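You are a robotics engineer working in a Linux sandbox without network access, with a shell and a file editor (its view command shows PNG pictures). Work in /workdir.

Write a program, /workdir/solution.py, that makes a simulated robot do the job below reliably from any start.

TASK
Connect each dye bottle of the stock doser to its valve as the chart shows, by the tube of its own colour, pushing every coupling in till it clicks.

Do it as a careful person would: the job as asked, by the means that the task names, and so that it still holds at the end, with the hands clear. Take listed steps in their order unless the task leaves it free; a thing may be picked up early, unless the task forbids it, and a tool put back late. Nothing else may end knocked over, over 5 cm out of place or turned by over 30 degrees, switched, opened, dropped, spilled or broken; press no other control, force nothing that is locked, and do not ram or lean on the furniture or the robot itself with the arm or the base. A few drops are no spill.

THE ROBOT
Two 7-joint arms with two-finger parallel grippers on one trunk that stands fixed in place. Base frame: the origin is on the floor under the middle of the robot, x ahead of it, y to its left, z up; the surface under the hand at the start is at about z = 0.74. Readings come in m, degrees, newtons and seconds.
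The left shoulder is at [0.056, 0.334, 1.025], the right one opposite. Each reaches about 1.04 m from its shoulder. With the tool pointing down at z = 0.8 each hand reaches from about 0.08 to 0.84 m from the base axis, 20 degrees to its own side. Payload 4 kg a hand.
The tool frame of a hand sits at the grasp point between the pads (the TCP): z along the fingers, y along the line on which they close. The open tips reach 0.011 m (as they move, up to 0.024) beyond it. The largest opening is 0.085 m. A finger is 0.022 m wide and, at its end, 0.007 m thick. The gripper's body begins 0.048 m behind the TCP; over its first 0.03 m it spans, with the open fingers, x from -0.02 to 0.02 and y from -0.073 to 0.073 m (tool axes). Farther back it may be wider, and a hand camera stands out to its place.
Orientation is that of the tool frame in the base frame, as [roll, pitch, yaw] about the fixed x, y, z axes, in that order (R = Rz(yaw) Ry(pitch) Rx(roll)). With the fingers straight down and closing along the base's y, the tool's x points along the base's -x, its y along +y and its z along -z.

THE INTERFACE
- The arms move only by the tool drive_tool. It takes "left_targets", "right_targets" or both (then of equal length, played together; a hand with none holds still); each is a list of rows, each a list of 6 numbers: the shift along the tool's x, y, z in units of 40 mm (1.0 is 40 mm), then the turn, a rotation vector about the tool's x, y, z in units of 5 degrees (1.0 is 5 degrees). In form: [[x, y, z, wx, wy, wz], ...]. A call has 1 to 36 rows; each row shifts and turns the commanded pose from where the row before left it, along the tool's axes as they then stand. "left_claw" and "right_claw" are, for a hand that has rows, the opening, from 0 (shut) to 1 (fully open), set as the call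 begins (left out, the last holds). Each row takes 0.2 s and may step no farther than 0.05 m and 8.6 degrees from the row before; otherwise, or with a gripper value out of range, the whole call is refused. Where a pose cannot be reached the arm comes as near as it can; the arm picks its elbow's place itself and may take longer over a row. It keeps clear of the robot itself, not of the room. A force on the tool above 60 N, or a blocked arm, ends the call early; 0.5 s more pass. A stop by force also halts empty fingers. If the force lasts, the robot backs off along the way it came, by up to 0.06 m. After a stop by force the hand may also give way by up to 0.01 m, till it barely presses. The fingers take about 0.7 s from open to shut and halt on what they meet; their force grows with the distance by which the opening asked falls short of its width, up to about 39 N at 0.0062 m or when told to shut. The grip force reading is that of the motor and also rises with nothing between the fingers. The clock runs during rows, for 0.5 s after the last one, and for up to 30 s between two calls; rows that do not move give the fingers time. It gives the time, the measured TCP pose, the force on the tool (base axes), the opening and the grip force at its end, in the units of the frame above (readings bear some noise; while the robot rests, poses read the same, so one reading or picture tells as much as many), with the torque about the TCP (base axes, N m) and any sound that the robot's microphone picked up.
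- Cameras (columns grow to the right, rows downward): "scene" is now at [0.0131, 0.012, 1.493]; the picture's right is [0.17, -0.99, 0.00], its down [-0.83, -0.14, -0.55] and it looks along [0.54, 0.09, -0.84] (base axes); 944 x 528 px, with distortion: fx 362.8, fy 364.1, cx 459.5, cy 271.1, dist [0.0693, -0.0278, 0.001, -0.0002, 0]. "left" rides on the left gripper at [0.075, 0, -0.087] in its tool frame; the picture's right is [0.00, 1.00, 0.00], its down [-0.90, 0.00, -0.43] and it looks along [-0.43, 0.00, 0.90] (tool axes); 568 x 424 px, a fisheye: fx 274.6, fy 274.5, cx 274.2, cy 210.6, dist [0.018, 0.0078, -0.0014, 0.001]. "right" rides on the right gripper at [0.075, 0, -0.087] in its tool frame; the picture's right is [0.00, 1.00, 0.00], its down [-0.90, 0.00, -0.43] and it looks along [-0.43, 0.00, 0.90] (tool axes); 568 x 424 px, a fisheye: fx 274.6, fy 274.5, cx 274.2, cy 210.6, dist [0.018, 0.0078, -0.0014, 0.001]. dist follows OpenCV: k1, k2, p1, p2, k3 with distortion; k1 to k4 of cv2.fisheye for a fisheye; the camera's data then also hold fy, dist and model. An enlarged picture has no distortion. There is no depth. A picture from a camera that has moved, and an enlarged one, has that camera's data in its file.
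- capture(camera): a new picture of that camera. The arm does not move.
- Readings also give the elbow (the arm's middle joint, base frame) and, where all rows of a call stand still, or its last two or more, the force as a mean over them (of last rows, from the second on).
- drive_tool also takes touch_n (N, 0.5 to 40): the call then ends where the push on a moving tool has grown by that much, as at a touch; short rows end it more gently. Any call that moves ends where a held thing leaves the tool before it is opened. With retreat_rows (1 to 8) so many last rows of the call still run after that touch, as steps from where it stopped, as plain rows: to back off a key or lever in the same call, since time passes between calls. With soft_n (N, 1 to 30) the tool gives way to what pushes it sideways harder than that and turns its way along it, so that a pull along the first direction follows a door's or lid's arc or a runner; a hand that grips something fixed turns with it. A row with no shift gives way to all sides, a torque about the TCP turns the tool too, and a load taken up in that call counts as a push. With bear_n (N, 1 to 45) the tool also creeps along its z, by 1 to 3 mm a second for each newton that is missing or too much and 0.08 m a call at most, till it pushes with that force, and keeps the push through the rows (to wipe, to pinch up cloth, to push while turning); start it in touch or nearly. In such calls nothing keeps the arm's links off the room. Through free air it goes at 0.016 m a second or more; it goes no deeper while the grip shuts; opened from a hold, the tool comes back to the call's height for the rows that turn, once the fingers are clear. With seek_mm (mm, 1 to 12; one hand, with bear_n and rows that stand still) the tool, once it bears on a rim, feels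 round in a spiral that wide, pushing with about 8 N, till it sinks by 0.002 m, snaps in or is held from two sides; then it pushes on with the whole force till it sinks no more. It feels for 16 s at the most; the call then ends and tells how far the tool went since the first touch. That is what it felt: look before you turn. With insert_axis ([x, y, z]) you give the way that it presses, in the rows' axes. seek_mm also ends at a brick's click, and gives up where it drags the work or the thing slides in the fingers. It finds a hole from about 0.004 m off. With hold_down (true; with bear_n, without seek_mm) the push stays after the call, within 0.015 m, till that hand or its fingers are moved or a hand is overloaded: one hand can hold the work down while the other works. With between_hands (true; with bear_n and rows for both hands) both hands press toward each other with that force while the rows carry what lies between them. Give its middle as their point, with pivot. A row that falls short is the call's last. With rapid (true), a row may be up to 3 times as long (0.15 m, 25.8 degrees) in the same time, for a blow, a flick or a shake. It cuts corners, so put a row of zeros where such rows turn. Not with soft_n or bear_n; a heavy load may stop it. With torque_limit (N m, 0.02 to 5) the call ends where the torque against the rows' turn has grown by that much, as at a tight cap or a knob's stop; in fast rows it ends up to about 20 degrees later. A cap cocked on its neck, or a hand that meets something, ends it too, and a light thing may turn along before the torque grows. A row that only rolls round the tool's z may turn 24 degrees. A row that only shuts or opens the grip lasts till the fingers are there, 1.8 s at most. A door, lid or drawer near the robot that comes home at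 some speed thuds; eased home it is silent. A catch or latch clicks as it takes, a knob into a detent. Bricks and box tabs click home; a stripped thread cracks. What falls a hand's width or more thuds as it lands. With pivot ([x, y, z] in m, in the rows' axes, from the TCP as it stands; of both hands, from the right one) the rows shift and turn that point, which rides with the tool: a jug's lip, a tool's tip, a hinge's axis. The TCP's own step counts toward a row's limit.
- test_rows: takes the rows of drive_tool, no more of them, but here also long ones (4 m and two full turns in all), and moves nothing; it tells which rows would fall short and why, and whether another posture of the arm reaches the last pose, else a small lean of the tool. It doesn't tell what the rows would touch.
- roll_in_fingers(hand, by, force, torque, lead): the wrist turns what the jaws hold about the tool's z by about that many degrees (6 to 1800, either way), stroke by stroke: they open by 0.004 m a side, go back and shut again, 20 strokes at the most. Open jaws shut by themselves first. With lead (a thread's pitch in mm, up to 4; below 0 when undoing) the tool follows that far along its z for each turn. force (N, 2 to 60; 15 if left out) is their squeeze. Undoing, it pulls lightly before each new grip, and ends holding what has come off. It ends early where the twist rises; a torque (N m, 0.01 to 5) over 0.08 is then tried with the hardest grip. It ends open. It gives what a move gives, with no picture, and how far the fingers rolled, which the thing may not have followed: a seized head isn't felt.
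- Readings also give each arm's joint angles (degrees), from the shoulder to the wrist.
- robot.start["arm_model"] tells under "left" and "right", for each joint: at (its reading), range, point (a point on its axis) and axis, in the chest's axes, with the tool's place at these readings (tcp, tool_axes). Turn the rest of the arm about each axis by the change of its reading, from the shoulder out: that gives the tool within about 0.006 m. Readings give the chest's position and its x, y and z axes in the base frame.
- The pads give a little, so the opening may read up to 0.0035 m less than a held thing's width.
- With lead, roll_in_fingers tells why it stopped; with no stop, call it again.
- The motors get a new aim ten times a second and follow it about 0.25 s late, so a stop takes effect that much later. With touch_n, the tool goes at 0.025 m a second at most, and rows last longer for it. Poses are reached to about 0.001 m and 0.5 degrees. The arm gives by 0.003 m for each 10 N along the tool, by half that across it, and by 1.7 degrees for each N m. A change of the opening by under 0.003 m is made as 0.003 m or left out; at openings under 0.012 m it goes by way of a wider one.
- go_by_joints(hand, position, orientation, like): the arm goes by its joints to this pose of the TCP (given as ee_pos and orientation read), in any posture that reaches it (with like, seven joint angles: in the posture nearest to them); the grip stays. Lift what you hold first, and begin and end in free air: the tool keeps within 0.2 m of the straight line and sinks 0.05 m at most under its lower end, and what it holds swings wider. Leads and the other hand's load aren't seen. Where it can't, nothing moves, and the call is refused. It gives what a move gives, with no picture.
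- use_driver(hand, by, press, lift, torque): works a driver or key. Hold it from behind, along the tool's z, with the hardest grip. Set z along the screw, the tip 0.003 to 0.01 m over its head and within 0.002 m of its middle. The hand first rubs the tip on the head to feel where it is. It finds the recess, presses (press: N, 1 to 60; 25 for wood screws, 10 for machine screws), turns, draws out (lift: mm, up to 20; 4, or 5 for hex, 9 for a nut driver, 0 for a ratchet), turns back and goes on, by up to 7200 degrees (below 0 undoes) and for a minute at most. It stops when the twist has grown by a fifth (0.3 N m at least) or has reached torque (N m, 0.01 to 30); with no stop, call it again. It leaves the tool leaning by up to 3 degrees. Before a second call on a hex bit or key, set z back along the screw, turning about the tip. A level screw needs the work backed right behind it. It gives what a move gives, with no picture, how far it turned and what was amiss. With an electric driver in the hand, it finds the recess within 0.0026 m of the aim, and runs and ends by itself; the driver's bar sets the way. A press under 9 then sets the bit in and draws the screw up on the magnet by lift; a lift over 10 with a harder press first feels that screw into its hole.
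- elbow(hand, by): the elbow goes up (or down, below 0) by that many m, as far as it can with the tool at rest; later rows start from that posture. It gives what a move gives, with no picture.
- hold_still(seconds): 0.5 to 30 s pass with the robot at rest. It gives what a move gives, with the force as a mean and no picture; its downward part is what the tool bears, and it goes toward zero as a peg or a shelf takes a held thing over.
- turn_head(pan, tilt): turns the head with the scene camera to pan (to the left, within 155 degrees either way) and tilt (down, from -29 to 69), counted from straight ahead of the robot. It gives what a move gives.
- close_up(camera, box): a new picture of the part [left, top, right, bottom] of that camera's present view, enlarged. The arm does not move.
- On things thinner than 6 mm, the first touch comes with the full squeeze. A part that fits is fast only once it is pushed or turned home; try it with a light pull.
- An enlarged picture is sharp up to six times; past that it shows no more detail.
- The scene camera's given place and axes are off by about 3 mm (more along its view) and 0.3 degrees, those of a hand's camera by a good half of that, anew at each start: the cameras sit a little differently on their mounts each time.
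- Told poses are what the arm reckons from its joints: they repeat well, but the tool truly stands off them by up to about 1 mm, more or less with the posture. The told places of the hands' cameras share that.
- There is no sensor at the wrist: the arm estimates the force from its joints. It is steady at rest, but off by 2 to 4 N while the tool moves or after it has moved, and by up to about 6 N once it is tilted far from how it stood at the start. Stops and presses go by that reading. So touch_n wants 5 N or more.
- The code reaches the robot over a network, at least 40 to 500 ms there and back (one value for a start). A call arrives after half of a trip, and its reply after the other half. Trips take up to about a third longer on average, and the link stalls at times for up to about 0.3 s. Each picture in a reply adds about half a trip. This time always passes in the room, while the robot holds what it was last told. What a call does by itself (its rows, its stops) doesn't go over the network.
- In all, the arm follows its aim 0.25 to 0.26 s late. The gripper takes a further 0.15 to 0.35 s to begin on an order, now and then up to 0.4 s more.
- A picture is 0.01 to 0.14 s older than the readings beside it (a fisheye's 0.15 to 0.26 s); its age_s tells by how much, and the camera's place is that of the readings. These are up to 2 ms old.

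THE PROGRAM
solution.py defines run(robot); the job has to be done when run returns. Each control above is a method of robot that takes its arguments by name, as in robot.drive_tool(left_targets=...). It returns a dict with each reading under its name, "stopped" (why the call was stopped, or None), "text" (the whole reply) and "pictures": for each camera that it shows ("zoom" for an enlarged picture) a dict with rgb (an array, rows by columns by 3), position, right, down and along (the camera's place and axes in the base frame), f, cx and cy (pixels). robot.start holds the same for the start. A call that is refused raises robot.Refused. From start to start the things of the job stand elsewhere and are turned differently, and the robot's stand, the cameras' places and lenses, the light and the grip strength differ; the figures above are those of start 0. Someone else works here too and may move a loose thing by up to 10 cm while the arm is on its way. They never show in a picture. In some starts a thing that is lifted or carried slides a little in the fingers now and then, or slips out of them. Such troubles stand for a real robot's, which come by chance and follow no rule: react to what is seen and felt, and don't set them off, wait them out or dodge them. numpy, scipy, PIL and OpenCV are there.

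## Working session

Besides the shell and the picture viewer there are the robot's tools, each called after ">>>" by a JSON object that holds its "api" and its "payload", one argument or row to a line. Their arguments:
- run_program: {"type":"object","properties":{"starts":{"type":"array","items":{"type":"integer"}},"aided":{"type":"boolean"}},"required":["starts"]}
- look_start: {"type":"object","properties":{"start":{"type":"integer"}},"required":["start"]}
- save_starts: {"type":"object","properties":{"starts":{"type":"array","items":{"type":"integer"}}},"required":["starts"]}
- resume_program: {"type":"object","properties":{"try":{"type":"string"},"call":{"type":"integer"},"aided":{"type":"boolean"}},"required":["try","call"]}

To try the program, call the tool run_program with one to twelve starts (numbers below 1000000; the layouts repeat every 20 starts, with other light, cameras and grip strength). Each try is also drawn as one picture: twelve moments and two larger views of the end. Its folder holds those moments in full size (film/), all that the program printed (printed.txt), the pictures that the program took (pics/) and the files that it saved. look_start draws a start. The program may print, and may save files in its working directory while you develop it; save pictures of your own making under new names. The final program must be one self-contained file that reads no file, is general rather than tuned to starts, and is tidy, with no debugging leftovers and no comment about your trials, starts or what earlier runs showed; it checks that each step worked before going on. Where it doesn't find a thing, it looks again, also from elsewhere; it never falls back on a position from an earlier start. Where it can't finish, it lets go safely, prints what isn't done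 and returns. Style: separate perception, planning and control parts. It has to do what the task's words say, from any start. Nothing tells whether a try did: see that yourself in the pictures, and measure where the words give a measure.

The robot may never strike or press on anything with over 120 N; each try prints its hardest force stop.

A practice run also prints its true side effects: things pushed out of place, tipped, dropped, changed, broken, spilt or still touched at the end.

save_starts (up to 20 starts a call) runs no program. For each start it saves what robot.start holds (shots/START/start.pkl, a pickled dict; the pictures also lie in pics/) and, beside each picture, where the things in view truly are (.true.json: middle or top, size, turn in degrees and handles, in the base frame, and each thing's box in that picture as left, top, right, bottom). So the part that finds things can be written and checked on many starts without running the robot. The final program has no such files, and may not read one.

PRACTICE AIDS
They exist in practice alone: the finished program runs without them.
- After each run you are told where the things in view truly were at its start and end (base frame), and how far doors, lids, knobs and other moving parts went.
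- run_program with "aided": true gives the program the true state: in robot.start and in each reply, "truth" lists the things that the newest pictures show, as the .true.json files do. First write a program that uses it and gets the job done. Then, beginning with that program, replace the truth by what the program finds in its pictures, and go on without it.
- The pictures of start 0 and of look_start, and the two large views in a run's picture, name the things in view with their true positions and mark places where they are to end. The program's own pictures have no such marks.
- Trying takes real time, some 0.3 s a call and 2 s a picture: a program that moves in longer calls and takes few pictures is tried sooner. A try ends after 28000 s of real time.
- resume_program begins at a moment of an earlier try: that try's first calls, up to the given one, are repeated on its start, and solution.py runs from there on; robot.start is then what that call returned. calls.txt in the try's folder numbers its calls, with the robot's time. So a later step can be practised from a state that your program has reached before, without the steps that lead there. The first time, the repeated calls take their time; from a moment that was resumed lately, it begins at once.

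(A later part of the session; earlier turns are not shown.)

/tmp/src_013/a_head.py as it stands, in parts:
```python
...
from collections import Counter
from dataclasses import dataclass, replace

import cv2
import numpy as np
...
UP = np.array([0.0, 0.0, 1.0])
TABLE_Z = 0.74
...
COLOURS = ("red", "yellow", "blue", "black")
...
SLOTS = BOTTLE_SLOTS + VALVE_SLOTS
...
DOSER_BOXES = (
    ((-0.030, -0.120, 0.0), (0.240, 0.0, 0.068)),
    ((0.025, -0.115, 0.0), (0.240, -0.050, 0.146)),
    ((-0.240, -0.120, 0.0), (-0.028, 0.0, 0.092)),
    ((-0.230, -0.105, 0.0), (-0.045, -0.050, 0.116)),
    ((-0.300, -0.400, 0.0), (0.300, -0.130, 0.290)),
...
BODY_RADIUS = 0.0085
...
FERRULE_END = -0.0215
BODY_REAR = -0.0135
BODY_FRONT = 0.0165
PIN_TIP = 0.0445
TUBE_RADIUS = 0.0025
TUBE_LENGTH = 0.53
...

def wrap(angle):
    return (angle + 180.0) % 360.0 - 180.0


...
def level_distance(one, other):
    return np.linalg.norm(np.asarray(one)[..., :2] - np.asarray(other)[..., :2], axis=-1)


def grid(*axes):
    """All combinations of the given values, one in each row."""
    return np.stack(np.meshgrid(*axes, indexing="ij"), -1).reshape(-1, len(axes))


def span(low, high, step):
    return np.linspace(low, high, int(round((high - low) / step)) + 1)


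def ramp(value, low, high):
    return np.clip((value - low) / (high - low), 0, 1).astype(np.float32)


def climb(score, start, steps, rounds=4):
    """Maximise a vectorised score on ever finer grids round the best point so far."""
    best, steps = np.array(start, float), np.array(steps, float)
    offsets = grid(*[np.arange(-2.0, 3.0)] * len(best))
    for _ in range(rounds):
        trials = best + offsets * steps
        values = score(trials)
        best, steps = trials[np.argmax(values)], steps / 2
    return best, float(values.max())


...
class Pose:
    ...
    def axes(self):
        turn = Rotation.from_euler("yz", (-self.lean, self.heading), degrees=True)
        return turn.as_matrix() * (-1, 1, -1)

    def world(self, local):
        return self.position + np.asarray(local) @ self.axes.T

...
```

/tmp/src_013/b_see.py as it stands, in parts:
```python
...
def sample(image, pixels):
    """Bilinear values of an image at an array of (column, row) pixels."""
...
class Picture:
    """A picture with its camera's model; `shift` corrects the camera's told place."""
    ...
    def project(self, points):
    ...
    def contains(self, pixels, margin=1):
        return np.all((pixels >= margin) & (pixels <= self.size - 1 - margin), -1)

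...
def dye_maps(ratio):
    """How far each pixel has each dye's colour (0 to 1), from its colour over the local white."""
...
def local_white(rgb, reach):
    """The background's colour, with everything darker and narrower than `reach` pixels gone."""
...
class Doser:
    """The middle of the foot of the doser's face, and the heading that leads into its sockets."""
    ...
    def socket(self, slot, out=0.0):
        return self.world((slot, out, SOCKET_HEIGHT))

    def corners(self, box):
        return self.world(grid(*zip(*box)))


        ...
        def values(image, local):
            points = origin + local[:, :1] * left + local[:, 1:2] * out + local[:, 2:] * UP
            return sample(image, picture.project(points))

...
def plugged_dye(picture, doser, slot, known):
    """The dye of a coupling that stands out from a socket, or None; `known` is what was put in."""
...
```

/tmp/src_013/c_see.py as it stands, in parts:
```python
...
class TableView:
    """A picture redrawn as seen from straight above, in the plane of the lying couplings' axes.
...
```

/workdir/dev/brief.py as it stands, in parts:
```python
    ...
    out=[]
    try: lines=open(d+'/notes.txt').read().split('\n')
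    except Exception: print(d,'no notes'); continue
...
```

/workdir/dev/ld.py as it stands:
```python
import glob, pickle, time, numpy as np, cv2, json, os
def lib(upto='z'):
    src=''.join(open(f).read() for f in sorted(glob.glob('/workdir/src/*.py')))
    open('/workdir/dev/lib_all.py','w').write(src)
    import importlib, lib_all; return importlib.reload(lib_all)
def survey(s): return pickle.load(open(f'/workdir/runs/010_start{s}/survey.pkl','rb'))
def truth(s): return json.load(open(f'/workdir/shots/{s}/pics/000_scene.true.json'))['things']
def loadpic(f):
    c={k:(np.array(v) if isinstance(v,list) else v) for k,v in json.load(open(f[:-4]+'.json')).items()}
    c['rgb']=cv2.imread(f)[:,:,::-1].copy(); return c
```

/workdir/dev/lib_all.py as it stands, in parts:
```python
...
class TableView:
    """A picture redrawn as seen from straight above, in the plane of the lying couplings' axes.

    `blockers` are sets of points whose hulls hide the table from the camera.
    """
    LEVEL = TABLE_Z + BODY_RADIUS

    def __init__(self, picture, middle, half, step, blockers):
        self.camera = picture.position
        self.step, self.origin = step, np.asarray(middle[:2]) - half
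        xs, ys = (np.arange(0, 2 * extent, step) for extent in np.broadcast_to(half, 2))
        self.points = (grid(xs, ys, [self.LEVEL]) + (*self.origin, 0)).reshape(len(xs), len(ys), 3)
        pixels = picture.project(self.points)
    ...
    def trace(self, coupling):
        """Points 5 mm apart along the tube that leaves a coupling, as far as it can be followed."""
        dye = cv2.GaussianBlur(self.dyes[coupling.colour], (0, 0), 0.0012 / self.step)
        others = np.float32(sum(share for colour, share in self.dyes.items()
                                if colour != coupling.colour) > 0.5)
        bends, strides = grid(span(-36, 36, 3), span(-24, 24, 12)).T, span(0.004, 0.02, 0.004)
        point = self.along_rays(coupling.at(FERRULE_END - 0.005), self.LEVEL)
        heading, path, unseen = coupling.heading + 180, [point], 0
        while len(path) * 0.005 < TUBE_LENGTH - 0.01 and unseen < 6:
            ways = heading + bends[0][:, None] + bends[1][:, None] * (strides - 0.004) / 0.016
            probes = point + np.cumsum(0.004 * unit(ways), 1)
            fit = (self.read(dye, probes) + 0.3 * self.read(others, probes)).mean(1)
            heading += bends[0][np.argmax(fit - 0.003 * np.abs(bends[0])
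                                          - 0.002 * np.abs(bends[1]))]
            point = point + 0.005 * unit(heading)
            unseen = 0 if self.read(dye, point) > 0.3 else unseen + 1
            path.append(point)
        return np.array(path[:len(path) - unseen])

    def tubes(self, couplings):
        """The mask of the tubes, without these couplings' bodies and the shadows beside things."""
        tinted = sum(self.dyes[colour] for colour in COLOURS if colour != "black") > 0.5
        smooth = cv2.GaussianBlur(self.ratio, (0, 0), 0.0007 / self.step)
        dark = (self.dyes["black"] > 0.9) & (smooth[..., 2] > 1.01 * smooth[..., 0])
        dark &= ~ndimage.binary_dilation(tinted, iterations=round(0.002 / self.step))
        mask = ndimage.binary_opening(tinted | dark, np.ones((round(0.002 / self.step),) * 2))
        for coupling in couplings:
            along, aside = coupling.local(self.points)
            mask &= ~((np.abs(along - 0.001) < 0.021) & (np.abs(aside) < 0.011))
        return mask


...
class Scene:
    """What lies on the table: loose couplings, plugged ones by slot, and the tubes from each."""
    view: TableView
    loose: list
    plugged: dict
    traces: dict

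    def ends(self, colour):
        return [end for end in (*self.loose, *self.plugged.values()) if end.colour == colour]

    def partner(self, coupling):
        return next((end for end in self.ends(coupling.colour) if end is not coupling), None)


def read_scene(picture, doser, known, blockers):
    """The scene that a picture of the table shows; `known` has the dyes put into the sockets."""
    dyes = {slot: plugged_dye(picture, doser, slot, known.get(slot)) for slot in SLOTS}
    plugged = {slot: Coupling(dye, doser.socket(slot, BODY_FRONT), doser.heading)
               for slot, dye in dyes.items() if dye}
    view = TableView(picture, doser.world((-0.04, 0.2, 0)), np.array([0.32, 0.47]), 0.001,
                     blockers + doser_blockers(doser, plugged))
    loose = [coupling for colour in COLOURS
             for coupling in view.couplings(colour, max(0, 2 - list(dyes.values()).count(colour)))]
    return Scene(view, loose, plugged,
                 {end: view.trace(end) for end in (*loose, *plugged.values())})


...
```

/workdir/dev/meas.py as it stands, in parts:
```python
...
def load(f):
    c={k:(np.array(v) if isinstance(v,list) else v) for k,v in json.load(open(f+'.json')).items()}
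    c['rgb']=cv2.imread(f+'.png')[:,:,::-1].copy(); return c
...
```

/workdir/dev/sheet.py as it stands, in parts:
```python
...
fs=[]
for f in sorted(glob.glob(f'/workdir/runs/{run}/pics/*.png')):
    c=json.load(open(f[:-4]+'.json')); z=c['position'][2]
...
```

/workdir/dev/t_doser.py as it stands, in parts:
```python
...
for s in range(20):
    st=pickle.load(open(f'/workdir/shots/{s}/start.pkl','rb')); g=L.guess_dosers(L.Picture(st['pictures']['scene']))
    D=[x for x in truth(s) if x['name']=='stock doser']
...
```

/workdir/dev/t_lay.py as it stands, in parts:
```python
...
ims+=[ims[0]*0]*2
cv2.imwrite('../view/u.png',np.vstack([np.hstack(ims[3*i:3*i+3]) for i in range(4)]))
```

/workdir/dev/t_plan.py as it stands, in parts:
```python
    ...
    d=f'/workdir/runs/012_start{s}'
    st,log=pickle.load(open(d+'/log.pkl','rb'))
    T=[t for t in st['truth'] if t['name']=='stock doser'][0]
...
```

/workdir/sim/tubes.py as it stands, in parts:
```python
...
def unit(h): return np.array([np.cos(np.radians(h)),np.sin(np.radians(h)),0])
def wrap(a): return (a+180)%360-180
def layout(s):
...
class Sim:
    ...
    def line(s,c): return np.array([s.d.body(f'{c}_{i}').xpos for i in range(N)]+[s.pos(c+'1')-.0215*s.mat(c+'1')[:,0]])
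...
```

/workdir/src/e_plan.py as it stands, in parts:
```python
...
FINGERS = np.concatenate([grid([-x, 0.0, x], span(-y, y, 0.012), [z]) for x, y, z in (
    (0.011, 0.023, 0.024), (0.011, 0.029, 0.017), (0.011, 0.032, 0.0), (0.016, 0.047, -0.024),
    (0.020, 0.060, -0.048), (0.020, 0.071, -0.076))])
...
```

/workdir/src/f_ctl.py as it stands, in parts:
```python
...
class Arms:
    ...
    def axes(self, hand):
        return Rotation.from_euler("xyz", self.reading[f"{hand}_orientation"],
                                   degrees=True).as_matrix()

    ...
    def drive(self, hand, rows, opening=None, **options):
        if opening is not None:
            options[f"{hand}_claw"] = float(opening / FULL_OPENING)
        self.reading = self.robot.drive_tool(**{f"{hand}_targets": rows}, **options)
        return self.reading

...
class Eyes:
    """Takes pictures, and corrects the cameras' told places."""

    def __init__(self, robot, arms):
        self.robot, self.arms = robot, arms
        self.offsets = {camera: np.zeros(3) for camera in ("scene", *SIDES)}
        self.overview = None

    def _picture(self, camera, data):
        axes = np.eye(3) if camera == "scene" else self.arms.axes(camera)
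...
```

View /workdir/view/t.png

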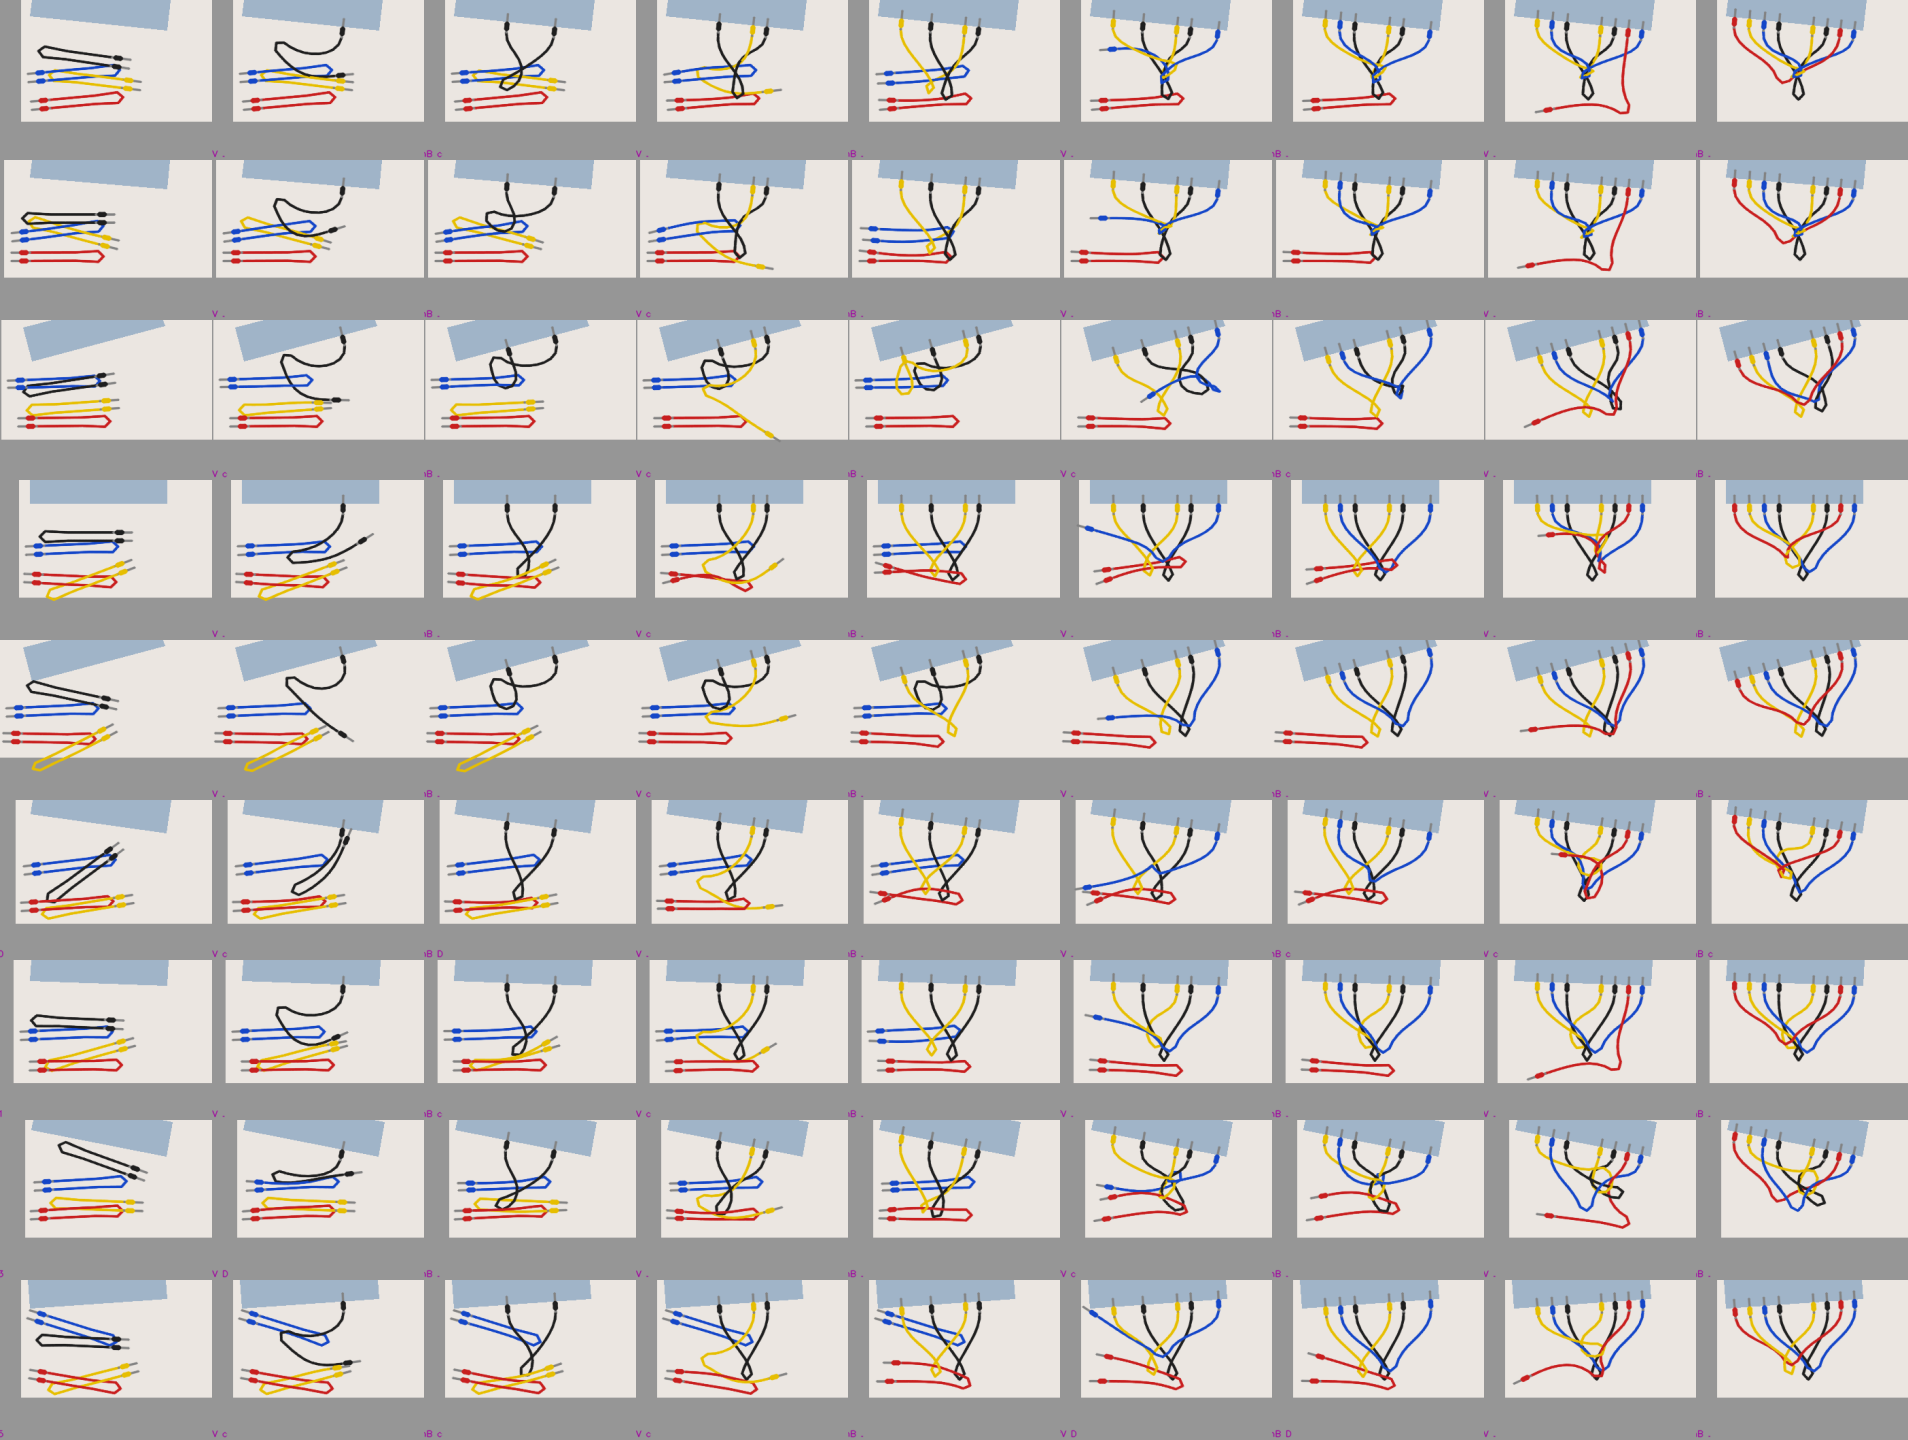

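```bash
cd /workdir/sim && python - <<'E'
from tubes import *
for s in range(20):
    if s==16: continue
    L=layout(s); T=list({(t['name'],tuple(t['centre'])):t for c in ('scene','left','right') for t in json.load(open(f'/workdir/shots/{s}/pics/000_{c}.true.json'))['things']}.values())
    out=[]
    for t in T:
        if 'coupling' in t['name']:
            c=t['name'].split()[0]; v=np.array(t['centre'])-0.0115*unit(L['U'][c][1])-L['face']; l,o=v@unit(L['h']+90),-v@unit(L['h'])
            if o<0.095: out.append(f"{c} l{l:.3f} o{o:.3f} h{wrap(L['U'][c][1]-L['h']):.0f}")
    print(s,np.round(L['face'][:2],2),L['h'],out)
E
cd ../dev; python - <<'E'
from ld import *; L=lib(); ims=[]
for s in range(10,20):
    st=pickle.load(open(f'/workdir/shots/{s}/start.pkl','rb'))
    T=[t for t in truth(s) if 'tube' in t['name'] and 'chart' not in t['name']]; m=np.mean([t['centre'] for t in T],0)
    V=L.TableView(L.Picture(st['pictures']['scene']),m+(0.04,0,0),np.array([0.21,0.3]),0.0016,[])
    im=np.uint8(V.rgb[::-1,::-1,::-1]).copy(); cv2.putText(im,str(s),(5,20),0,.7,(255,0,255),2); ims.append(im)
cv2.imwrite('../view/u.png',np.vstack([np.hstack(ims[5*i:5*i+5]) for i in range(2)]))
E
```

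```text
0 [0.6 0. ] -6.0 []
1 [0.56 0.  ] 6.0 ['blue l0.252 o0.061 h100', 'blue l0.258 o0.027 h100']
2 [ 0.58 -0.21] 13.0 ['blue l0.285 o0.075 h75', 'black l-0.001 o0.091 h-83']
3 [ 0.69 -0.05] -5.0 []
4 [ 0.59 -0.06] 15.0 ['blue l0.299 o0.046 h75']
5 [0.5  0.07] -2.0 ['black l-0.114 o0.071 h-86']
6 [ 0.59 -0.1 ] 0.0 []
7 [ 0.52 -0.12] -6.0 ['black l-0.089 o0.077 h-48']
8 [ 0.6  -0.07] 15.0 ['blue l0.313 o0.079 h75']
9 [ 0.59 -0.11] 8.0 []
10 [ 0.56 -0.11] -8.0 ['black l-0.031 o0.072 h-43']
11 [0.56 0.03] -2.0 []
12 [ 0.63 -0.  ] -7.0 ['black l-0.093 o0.075 h-84']
13 [ 0.58 -0.07] -11.0 ['black l-0.142 o0.058 h-96', 'black l-0.138 o0.091 h-96']
14 [ 0.54 -0.08] 5.0 []
15 [ 0.66 -0.1 ] 4.0 ['blue l0.197 o0.028 h66', 'blue l0.222 o0.054 h66']
17 [ 0.63 -0.09] 2.0 []
18 [ 0.65 -0.14] 15.0 ['blue l0.294 o0.095 h78', 'black l-0.025 o0.083 h-112']
19 [ 0.69 -0.03] -4.0 []
```

View /workdir/view/u.png

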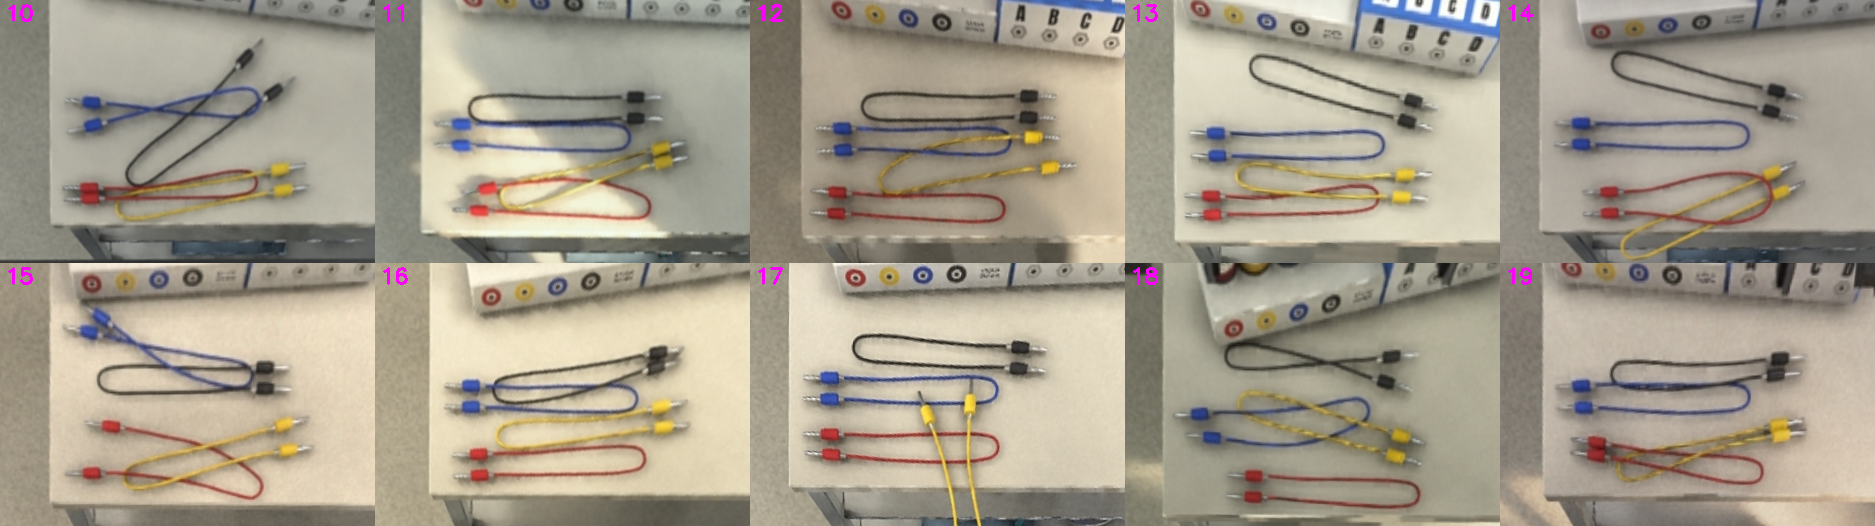

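```bash
cd /workdir && cat > src/c_see.py <<'E'
@dataclass(frozen=True, eq=False)
class Coupling:
    """A coupling: the middle of its body, the heading of its pin, and how far the pin dips."""
    colour: str
    centre: np.ndarray
    heading: float
    dip: float = 0.0
    score: float = 0.0

    def at(self, along, aside=0.0):
        return (self.centre + np.multiply.outer(along, direction(self.heading, self.dip))
                + np.multiply.outer(aside, unit(self.heading + 90)))

    def local(self, points):
        """How far points lie along its axis and beside it, as seen from above."""
        offset = np.asarray(points)[..., :2] - self.centre[:2]
        return offset @ unit(self.heading)[:2], offset @ unit(self.heading + 90)[:2]

    def covers(self, points, margin):
        """Which points lie, seen from above, on its body or within a margin of it."""
        along, aside = self.local(points)
        return ((along > BODY_REAR - margin) & (along < BODY_FRONT + margin)
                & (np.abs(aside) < BODY_RADIUS + margin))

    def beads(self):
        """Its shape as the middles of beads that are as thick as a tube."""
        turns = np.radians(np.arange(0.0, 360.0, 30.0))[:, None]
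        ring = np.cos(turns) * unit(self.heading + 90) + np.sin(turns) * direction(
            self.heading, self.dip - 90)
        body = self.at(span(BODY_REAR + TUBE_RADIUS, BODY_FRONT - TUBE_RADIUS, 0.0025))
        return np.r_[self.at(span(FERRULE_END, PIN_TIP - TUBE_RADIUS, 0.001)),
                     (body[:, None] + (BODY_RADIUS - TUBE_RADIUS) * ring).reshape(-1, 3)]


class TableView:
    """A picture redrawn as seen from straight above, in the plane of the lying couplings' axes.

    `blockers` are sets of points whose hulls hide the table from the camera.
    """
    LEVEL = TABLE_Z + BODY_RADIUS
    BODY = grid(span(-0.011, 0.014, 0.005), span(-0.0075, 0.0075, 0.00375))
    FLANKS = grid(span(-0.009, 0.009, 0.006), [-0.011, -0.0097, 0.0097, 0.011])
    ENDS = np.r_[grid([0.0195, 0.021], [-0.006, 0.0, 0.006]),
                 grid([-0.0165, -0.018], [-0.007, 0.007]), [(-0.0185, 0.0)] * 2]
    PIN = grid(span(0.023, 0.043, 0.004), [0.0])
    PIN_SIDES = grid(span(0.023, 0.041, 0.003), [-0.003, -0.001, 0.001, 0.003])
    TUBE = grid(span(-0.037, -0.025, 0.004), [-0.001, 0.001])

    def __init__(self, picture, middle, half, step, blockers):
        self.camera = picture.position
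        self.step, self.origin = step, np.asarray(middle[:2]) - half
        xs, ys = (np.arange(0, 2 * extent, step) for extent in np.broadcast_to(half, 2))
        self.points = (grid(xs, ys, [self.LEVEL]) + (*self.origin, 0)).reshape(len(xs), len(ys), 3)
        pixels = picture.project(self.points)
        self.rgb = sample(picture.rgb, pixels)
        white = local_white(self.rgb, int(0.044 / step))
        self.ratio = self.rgb / white
        self.valid = picture.contains(pixels) & ~self._hidden(blockers)
        lit = white.max(-1) > 0.3 * np.median(white.max(-1)[self.valid])
        self.dyes = {colour: share * (self.valid & lit)
                     for colour, share in dye_maps(self.ratio).items()}
        self.tint = np.clip(sum(self.dyes.values()), 0, 1)
        grey = self.blurred(self.ratio.mean(-1), 0.0005)
        self.slopes = np.dstack([cv2.Sobel(grey, cv2.CV_32F, *way) / (8000 * step)
                                 for way in ((0, 1), (1, 0))])

    def _hidden(self, blockers):
        hidden = np.zeros(self.rgb.shape[:2], np.uint8)
        for points in blockers:
            lowered = np.minimum(points, (np.inf, np.inf, self.camera[2] - 0.02))
            outline = self.cells(self.flat(lowered))
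            cv2.fillConvexPoly(hidden, cv2.convexHull(np.int32(outline)), 1)
        return cv2.dilate(hidden, np.ones((int(0.008 / self.step) | 1,) * 2, np.uint8)) > 0

    def blurred(self, image, radius):
        return cv2.GaussianBlur(image, (0, 0), radius / self.step)

    def flat(self, points):
        """Where the camera's rays through these points pass the view's plane."""
        rays = points - self.camera
        return self.camera + rays * (self.LEVEL - self.camera[2]) / rays[..., 2:]

    def cells(self, points):
        return ((np.asarray(points)[..., :2] - self.origin) / self.step)[..., ::-1]

    def read(self, image, points):
        return sample(np.asarray(image, np.float32), self.cells(points))

    def fit(self, colour, poses):
        """How well poses (x, y, z, heading, dip) fit a coupling of this colour."""
        centre, reach = poses[:, None, :3], 0.01
        middle, left = self.flat(centre), unit(poses[:, None, 3] + 90)
        ahead, aside = ((self.flat(centre + reach * way) - middle) / reach
                        for way in (direction(poses[:, None, 3], poses[:, None, 4]), left))

        def values(image, model):
            return self.read(image, middle + model[:, :1] * ahead + model[:, 1:] * aside)

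        dye = self.dyes[colour]
        sideways = (values(self.slopes, self.PIN_SIDES) * left[..., :2]).sum(-1)
        streaks = np.abs(np.median(sideways.reshape(len(poses), -1, 4), 1)).mean(1)
        return (values(dye, self.BODY).mean(1) - 0.45 * values(dye, self.FLANKS).mean(1)
                - 0.45 * values(dye, self.ENDS).mean(1) + 0.3 * values(dye, self.TUBE).mean(1)
                - 0.2 * values(self.tint, self.PIN).mean(1) + 0.25 * np.minimum(streaks / 0.08, 1))

    def couplings(self, colour, count, least=0.8):
        """Up to `count` couplings of a colour, taken to lie flat on the table, best first."""
        stride = max(1, round(0.002 / self.step))
        filled = self.blurred(self.dyes[colour], 0.004)[::stride, ::stride].ravel()
        order = np.argsort(-filled)[:min(1500, (filled > 0.6).sum())]
        if not len(order) or not count:
            return []
        places = self.points[::stride, ::stride].reshape(-1, 3)[order]
        turns = grid(np.arange(-180.0, 180.0, 10.0), [0.0])
        poses = np.c_[np.repeat(places, len(turns), 0), np.tile(turns, (len(places), 1))]
        values, found = self.fit(colour, poses), []
        while len(found) < count and values.max() > least - 0.2:
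            first = np.argmax(values)
            pose, value = climb(partial(self.fit, colour), poses[first], (0.001, 0.001, 0, 3, 0), 3)
            coupling = Coupling(colour, pose[:3], wrap(pose[3]), 0.0, value)
            values[first] = values[coupling.covers(poses, 0.006)] = 0
            if value > least:
                found.append(coupling)
        return found

    def trace(self, coupling):
        """Points 5 mm apart along the tube that leaves a coupling, as far as it can be followed."""
        dye = self.blurred(self.dyes[coupling.colour], 0.0012)
        others = np.float32(self.tint - self.dyes[coupling.colour] > 0.5)
        bends, strides = grid(span(-36, 36, 3), span(-24, 24, 12)).T, span(0.004, 0.02, 0.004)
        point = self.flat(coupling.at(FERRULE_END - 0.005))
        heading, path, unseen = coupling.heading + 180, [point], 0
        while len(path) * 0.005 < TUBE_LENGTH - 0.01 and unseen < 6:
            ways = heading + bends[0][:, None] + bends[1][:, None] * (strides - 0.004) / 0.016
            probes = point + np.cumsum(0.004 * unit(ways), 1)
            fit = (self.read(dye, probes) + 0.3 * self.read(others, probes)).mean(1)
            heading += bends[0][np.argmax(fit - 0.003 * np.abs(bends[0])
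                                          - 0.002 * np.abs(bends[1]))]
            point = point + 0.005 * unit(heading)
            unseen = 0 if self.read(dye, point) > 0.3 else unseen + 1
            path.append(point)
        return np.array(path[:max(len(path) - unseen, 1)])

    def tubes(self, couplings):
        """The mask of the tubes, without these couplings' bodies and the shadows beside things."""
        tinted = sum(self.dyes[colour] for colour in COLOURS if colour != "black") > 0.5
        smooth = self.blurred(self.ratio, 0.0007)
        dark = (self.dyes["black"] > 0.9) & (smooth[..., 2] > 1.01 * smooth[..., 0])
        dark &= ~ndimage.binary_dilation(tinted, iterations=round(0.002 / self.step))
        mask = ndimage.binary_opening(tinted | dark, np.ones((round(0.002 / self.step),) * 2))
        for coupling in couplings:
            mask &= ~coupling.covers(self.points, 0.004)
        return mask


class CloseView:
    """A patch of the table, seen from several sides, so that heights can be told."""
    HALF = 0.085
    HEIGHTS = TABLE_Z + span(-0.0035, 0.0645, 0.002)

    def __init__(self, views, middle):
        self.views, self.middle = views, middle
        self.couplings = [found for colour in COLOURS for found in self._couplings(colour)]
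        self.tubes = self._tubes()

    def _couplings(self, colour):
        """Raise each view's finds along their rays to where all the views agree best."""
        def fit(poses):
            return np.mean([view.fit(colour, poses) for view in self.views], 0)

        finds, found = [], []
        for view in self.views:
            for guess in view.couplings(colour, 2, 0.65):
                ray = (view.camera - guess.centre) / (view.camera[2] - guess.centre[2])
                trials = grid(span(-0.02, 0.05, 0.002), guess.heading + span(-9, 9, 3),
                              span(-30, 30, 10))
                poses = np.c_[guess.centre + trials[:, :1] * ray, trials[:, 1:]]
                pose, value = climb(fit, poses[np.argmax(fit(poses))],
                                    (0.0006, 0.0006, 0.0012, 1.5, 4), 3)
                finds.append(Coupling(colour, pose[:3], wrap(pose[3]), pose[4], value))
        for find in sorted(finds, key=lambda item: -item.score):
            if find.score > 0.75 and not any(other.covers(find.centre, 0.005) for other in found):
                found.append(find)
        return found[:2]

    def _tubes(self):
        """For each colour, points on the middle lines of its tubes."""
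        across = span(-self.HALF, self.HALF, 0.001)
        points = (grid(across, across, self.HEIGHTS) + (*self.middle[:2], 0)).reshape(
            len(across), len(across), -1, 3)
        ridges, hidden = [], []
        for view in self.views:
            flat, bodies = view.flat(points), np.zeros(view.valid.shape, np.uint8)
            for coupling in self.couplings:
                outline = view.cells(view.flat(coupling.beads()[-12 * 11:]))
                cv2.fillConvexPoly(bodies, cv2.convexHull(np.int32(outline)), 1)
            shown = view.valid & ~ndimage.binary_dilation(bodies, iterations=round(0.0035 / view.step))
            ridge = view.read(np.dstack([view.blurred(view.dyes[colour] * shown, 0.002)
                                         for colour in COLOURS]), flat)
            ridges.append(ridge)
            hidden.append(np.maximum(ridge.sum(-1) - 0.1, view.read(~shown, flat))[..., None] - ridge)
        ranked = np.sort(ridges, 0)
        excused = np.maximum(ridges, 0.4 * ramp(np.array(hidden), 0.0, 0.3))
        agreed = excused.mean(0) * (ranked[-2] > 0.42) * (excused.min(0) > 0.3)
        peaks = (agreed > 0) & (agreed > 0.97 * ndimage.maximum_filter(agreed, (3, 3, 11, 1)))
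        peaks[:, :, self.HEIGHTS < TABLE_Z + 0.001] = False
        return {colour: points[peaks[..., index]] for index, colour in enumerate(COLOURS)}


@dataclass(frozen=True)
class Scene:
    """What lies on the table: loose couplings, plugged ones by slot, and the tubes from each."""
    view: TableView
    loose: list
    plugged: dict
    traces: dict

    def ends(self, colour):
        return [end for end in (*self.loose, *self.plugged.values()) if end.colour == colour]

    def partner(self, coupling):
        return next((end for end in self.ends(coupling.colour) if end is not coupling), None)


def read_scene(picture, doser, known, blockers):
    """The scene that a picture of the table shows; `known` has the dyes put into the sockets."""
    dyes = {slot: plugged_dye(picture, doser, slot, known.get(slot)) for slot in SLOTS}
    plugged = {slot: Coupling(dye, doser.socket(slot, BODY_FRONT), doser.heading)
               for slot, dye in dyes.items() if dye}
    view = TableView(picture, doser.world((-0.04, 0.2, 0)), np.array([0.32, 0.47]), 0.001,
                     blockers + doser_blockers(doser, plugged))
    loose = [coupling for colour in COLOURS
             for coupling in view.couplings(colour, max(0, 2 - list(dyes.values()).count(colour)))]
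    return Scene(view, loose, plugged,
                 {end: view.trace(end) for end in (*loose, *plugged.values())})


def doser_blockers(doser, plugged):
    return [doser.corners(box) for box in (*DOSER_BOXES, *map(plug_box, plugged))]


E
python - <<'E'
p='/workdir/src/a_head.py'; s=open(p).read()
s=s.replace('from dataclasses import dataclass, replace\n','from dataclasses import dataclass, replace\nfrom functools import partial\n')
s=s.replace('''def wrap(angle):''','''def direction(heading, dip):
    """The unit vector of a heading that dips below the level."""
    angle = np.radians(dip)[..., None]
    return np.cos(angle) * unit(heading) - np.sin(angle) * UP


def wrap(angle):''')
s=s.replace('''    offsets = grid(*[np.arange(-2.0, 3.0)] * len(best))''','''    offsets = grid(*[np.arange(-2.0, 3.0) if step else [0.0] for step in steps])''')
open(p,'w').write(s)
E
cat > dev/looks.py <<'E'
from ld import *; import re
from scipy.spatial.transform import Rotation as R
def looks(L,pat,nviews=3):
    """yields dicts for each group of hand captures before a look_down"""
    for d in sorted(glob.glob(f'/workdir/runs/{pat}')):
        st,LOG=pickle.load(open(d+'/log.pkl','rb')); N=open(d+'/notes.txt').read()
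        files=sorted(f for f in glob.glob(d+'/pics/*.png') if ('left' in f or 'right' in f) and '000_' not in f)
        caps=[i for i,(n,kw,q) in enumerate(LOG) if n=='capture' and kw['camera']!='scene']
        assert len(files)==len(caps); F=dict(zip(caps,files))
        m=re.search(r'measure_doser\[\] -> None D\((.*?)\)\[\[.*?\] \[(.*?)\] \[(.*?)\]\]',N)
        doser=L.Doser(*eval(m[1])); off=dict(left=np.array(m[2].split(),float),right=np.array(m[3].split(),float)); plugged=[]; last=0
        for l in N.split('\n'):
            m=re.search(r'survey.*plugged (\[.*?\])',l)
            if m: plugged=eval(m[1]); last=int(re.match(r'#\d+-(\d+)',l)[1])
            m=re.match(r'#\d+-(\d+) look_down\[(\w+) (\w+)\((.*?),s',l)
            if not m: continue
            hand=m[2]; x,y,h=eval(m[4]); idx=[i for i in caps if last<=i<int(m[1])]; last=int(m[1]); pics=[]; T={}
            for i in idx:
                q=next(q for n,kw,q in LOG[i::-1] if n=='drive_tool'); A=R.from_euler('xyz',q[hand+'_orientation'],degrees=True).as_matrix()
                pics.append((L.Picture(loadpic(F[i]),A@off[hand]),np.array(q[hand+'_ee_pos'])+L.FINGERS@A.T))
                T.update({(t['name'],tuple(t['centre'])):t for t in LOG[i][2].get('truth',[]) if 'coupling' in t['name']})
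            yield dict(tag=d.split('/')[-1].replace('_start','.')+f'#{idx[0]}',hand=hand,doser=doser,plugged=plugged,seen=L.Coupling(m[3],np.array([x,y,.7485]),float(h)),pics=pics[:nviews],truth=list(T.values()))
def close(L,k):
    V=[L.TableView(p,k['seen'].centre,0.125,0.0006,[f]+L.doser_blockers(k['doser'],k['plugged'])) for p,f in k['pics']]
    return L.CloseView(V,k['seen'].centre)
def drawclose(L,C,k,size=380):
    V=C.views[min(1,len(C.views)-1)]; im=np.uint8(V.rgb[:,:,::-1]).copy(); im[~V.valid]//=2
    for c,P in C.tubes.items():
        for p in P[np.argsort(P[:,2])]:
            col=cv2.applyColorMap(np.uint8([[np.clip((p[2]-.74)/.036*255,0,255)]]),cv2.COLORMAP_TURBO)[0,0].tolist()
            u=V.cells(V.flat(p)); cv2.circle(im,(int(u[0]),int(u[1])),1,(0,255,0) if p[2]<.7455 else (255,255,255) if p[2]<.751 else (255,0,255) if p[2]<.765 else (255,255,0),-1)
    for c in C.couplings:
        a,b=V.cells(V.flat(c.at(np.array([-.0215,.0445])))); cv2.line(im,tuple(map(int,a)),tuple(map(int,b)),(0,128,255),1)
    im=cv2.resize(im[55:-55,55:-55][::-1,::-1],(size,size)); cv2.putText(im,k['tag'],(3,14),0,.5,(0,0,0),1); return im
def tile(ims,n,path='/workdir/view/t.png'):
    ims=ims+[ims[0]*0]*(-len(ims)%n); cv2.imwrite(path,np.vstack([np.hstack(ims[i:i+n]) for i in range(0,len(ims),n)]))
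E
cat > dev/t_close.py <<'E'
from looks import *; import sys; L=lib(); ims=[]
for k in looks(L,sys.argv[1]):
    t=time.time(); C=close(L,k); s=k['seen']; out=''
    for c in C.couplings:
        if c.colour!=s.colour or L.level_distance(c.centre,s.centre)>0.03: continue
        T=min((t for t in k['truth'] if c.colour in t['name']),key=lambda t:np.linalg.norm(t['centre']-c.at(.0115)))
        e=(c.at(.0115)-T['centre'])*1e3
        out+=f" [s{c.score:.2f} e({e@L.unit(c.heading):.1f},{e@L.unit(c.heading+90):.1f},{e[2]:.1f}) z{T['centre'][2]} dip {c.dip:.0f} t{T['tilt']}]"
    print(k['tag'],len(k['pics']),s.colour,out,f'{time.time()-t:.1f}s'); ims.append(drawclose(L,C,k))
tile(ims[:20],5)
E
cd dev && python t_close.py '014_start[09]'; tail -2 /tmp/s2.txt
```

```text
014.0#16 3 black  [s1.45 e(1.2,0.5,-1.2) z0.748 dip -3 t90] [s1.41 e(0.7,1.4,-1.5) z0.748 dip -3 t90] 15.0s
014.0#50 3 black  [s1.44 e(1.1,0.9,-4.9) z0.749 dip -1 t90] 7.0s
014.0#85 3 yellow  [s1.49 e(1.6,0.9,-2.1) z0.749 dip -3 t89] 7.7s
014.0#110 3 yellow  [s1.49 e(1.0,1.2,-3.2) z0.749 dip -1 t90] 7.9s
014.0#132 3 yellow  [s1.42 e(1.6,1.2,-1.4) z0.748 dip 7 t81] 9.0s
014.0#172 3 yellow  [s1.48 e(1.1,0.6,-2.3) z0.749 dip 2 t90] 10.3s
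014.0#188 3 yellow  [s1.44 e(0.6,1.4,-3.8) z0.749 dip -2 t90] 13.0s
014.0#212 3 blue  [s1.48 e(-1.7,-2.4,-0.4) z0.749 dip -2 t91] 15.7s
014.0#247 3 blue  [s1.41 e(-0.4,0.9,-1.4) z0.748 dip 1 t89] 10.5s
014.0#281 3 yellow  [s1.50 e(1.2,1.0,-2.7) z0.749 dip 1 t90] 8.1s
014.9#16 3 black  [s1.47 e(0.6,-0.2,-3.8) z0.748 dip 0 t90] 12.9s
014.9#50 3 black  [s1.44 e(0.6,-0.4,-3.1) z0.748 dip 2 t89] 6.8s
014.9#84 3 yellow  [s1.50 e(0.7,0.3,-1.3) z0.748 dip 6 t83] 10.4s
014.9#121 3 yellow  [s1.51 e(-0.1,-0.1,-3.2) z0.749 dip -1 t90] 7.3s
014.9#155 3 blue  [s1.47 e(1.3,-0.5,0.4) z0.749 dip 0 t90] [s1.46 e(0.9,-0.3,-0.6) z0.749 dip -1 t90] 8.5s
014.9#177 3 blue  [s1.47 e(-0.4,0.9,-1.9) z0.749 dip 0 t90] 6.2s
014.9#199 3 blue  [s1.51 e(1.2,-0.4,-0.5) z0.749 dip 0 t90] 6.6s
014.9#232 3 blue  [s1.30 e(0.5,1.6,-3.7) z0.749 dip 3 t90] 9.3s
014.9#274 3 red  [s1.29 e(1.8,-1.5,1.4) z0.752 dip 17 t72] 8.3s
014.9#300 3 red  [s1.34 e(1.7,0.4,1.0) z0.748 dip 9 t81] 11.9s
014.9#335 3 red  [s1.50 e(-0.1,0.6,-2.9) z0.748 dip 10 t80] 8.2s
kfV yfV bfB rfB knB ynB bnV rnV | .c...... .BD...DB! .BD....c .c.....E cBc..... ..c....E ...c..cD .c...... .c...... ......c. c..cD.c. .c.....E .c...... D.c..... .B.....E cBD...B. ....cB.. .c...... .......E | {'c': 20, 'B': 8, 'D': 7, 'E': 5} 382s
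kfV yfV knB ynB bfB bnV rfB rnV | .c....c. .B..DDc.! .B..D... .c...... cB..c... ....c.c. ......c. .c....c. .c...... ....c... c.D.c.cc .c..c... .c....cE D...c... .B....c. cB..D.c. ..c..... .c.c.c.. ......c. | {'c': 30, 'B': 5, 'D': 6, 'E': 1} 448s
```

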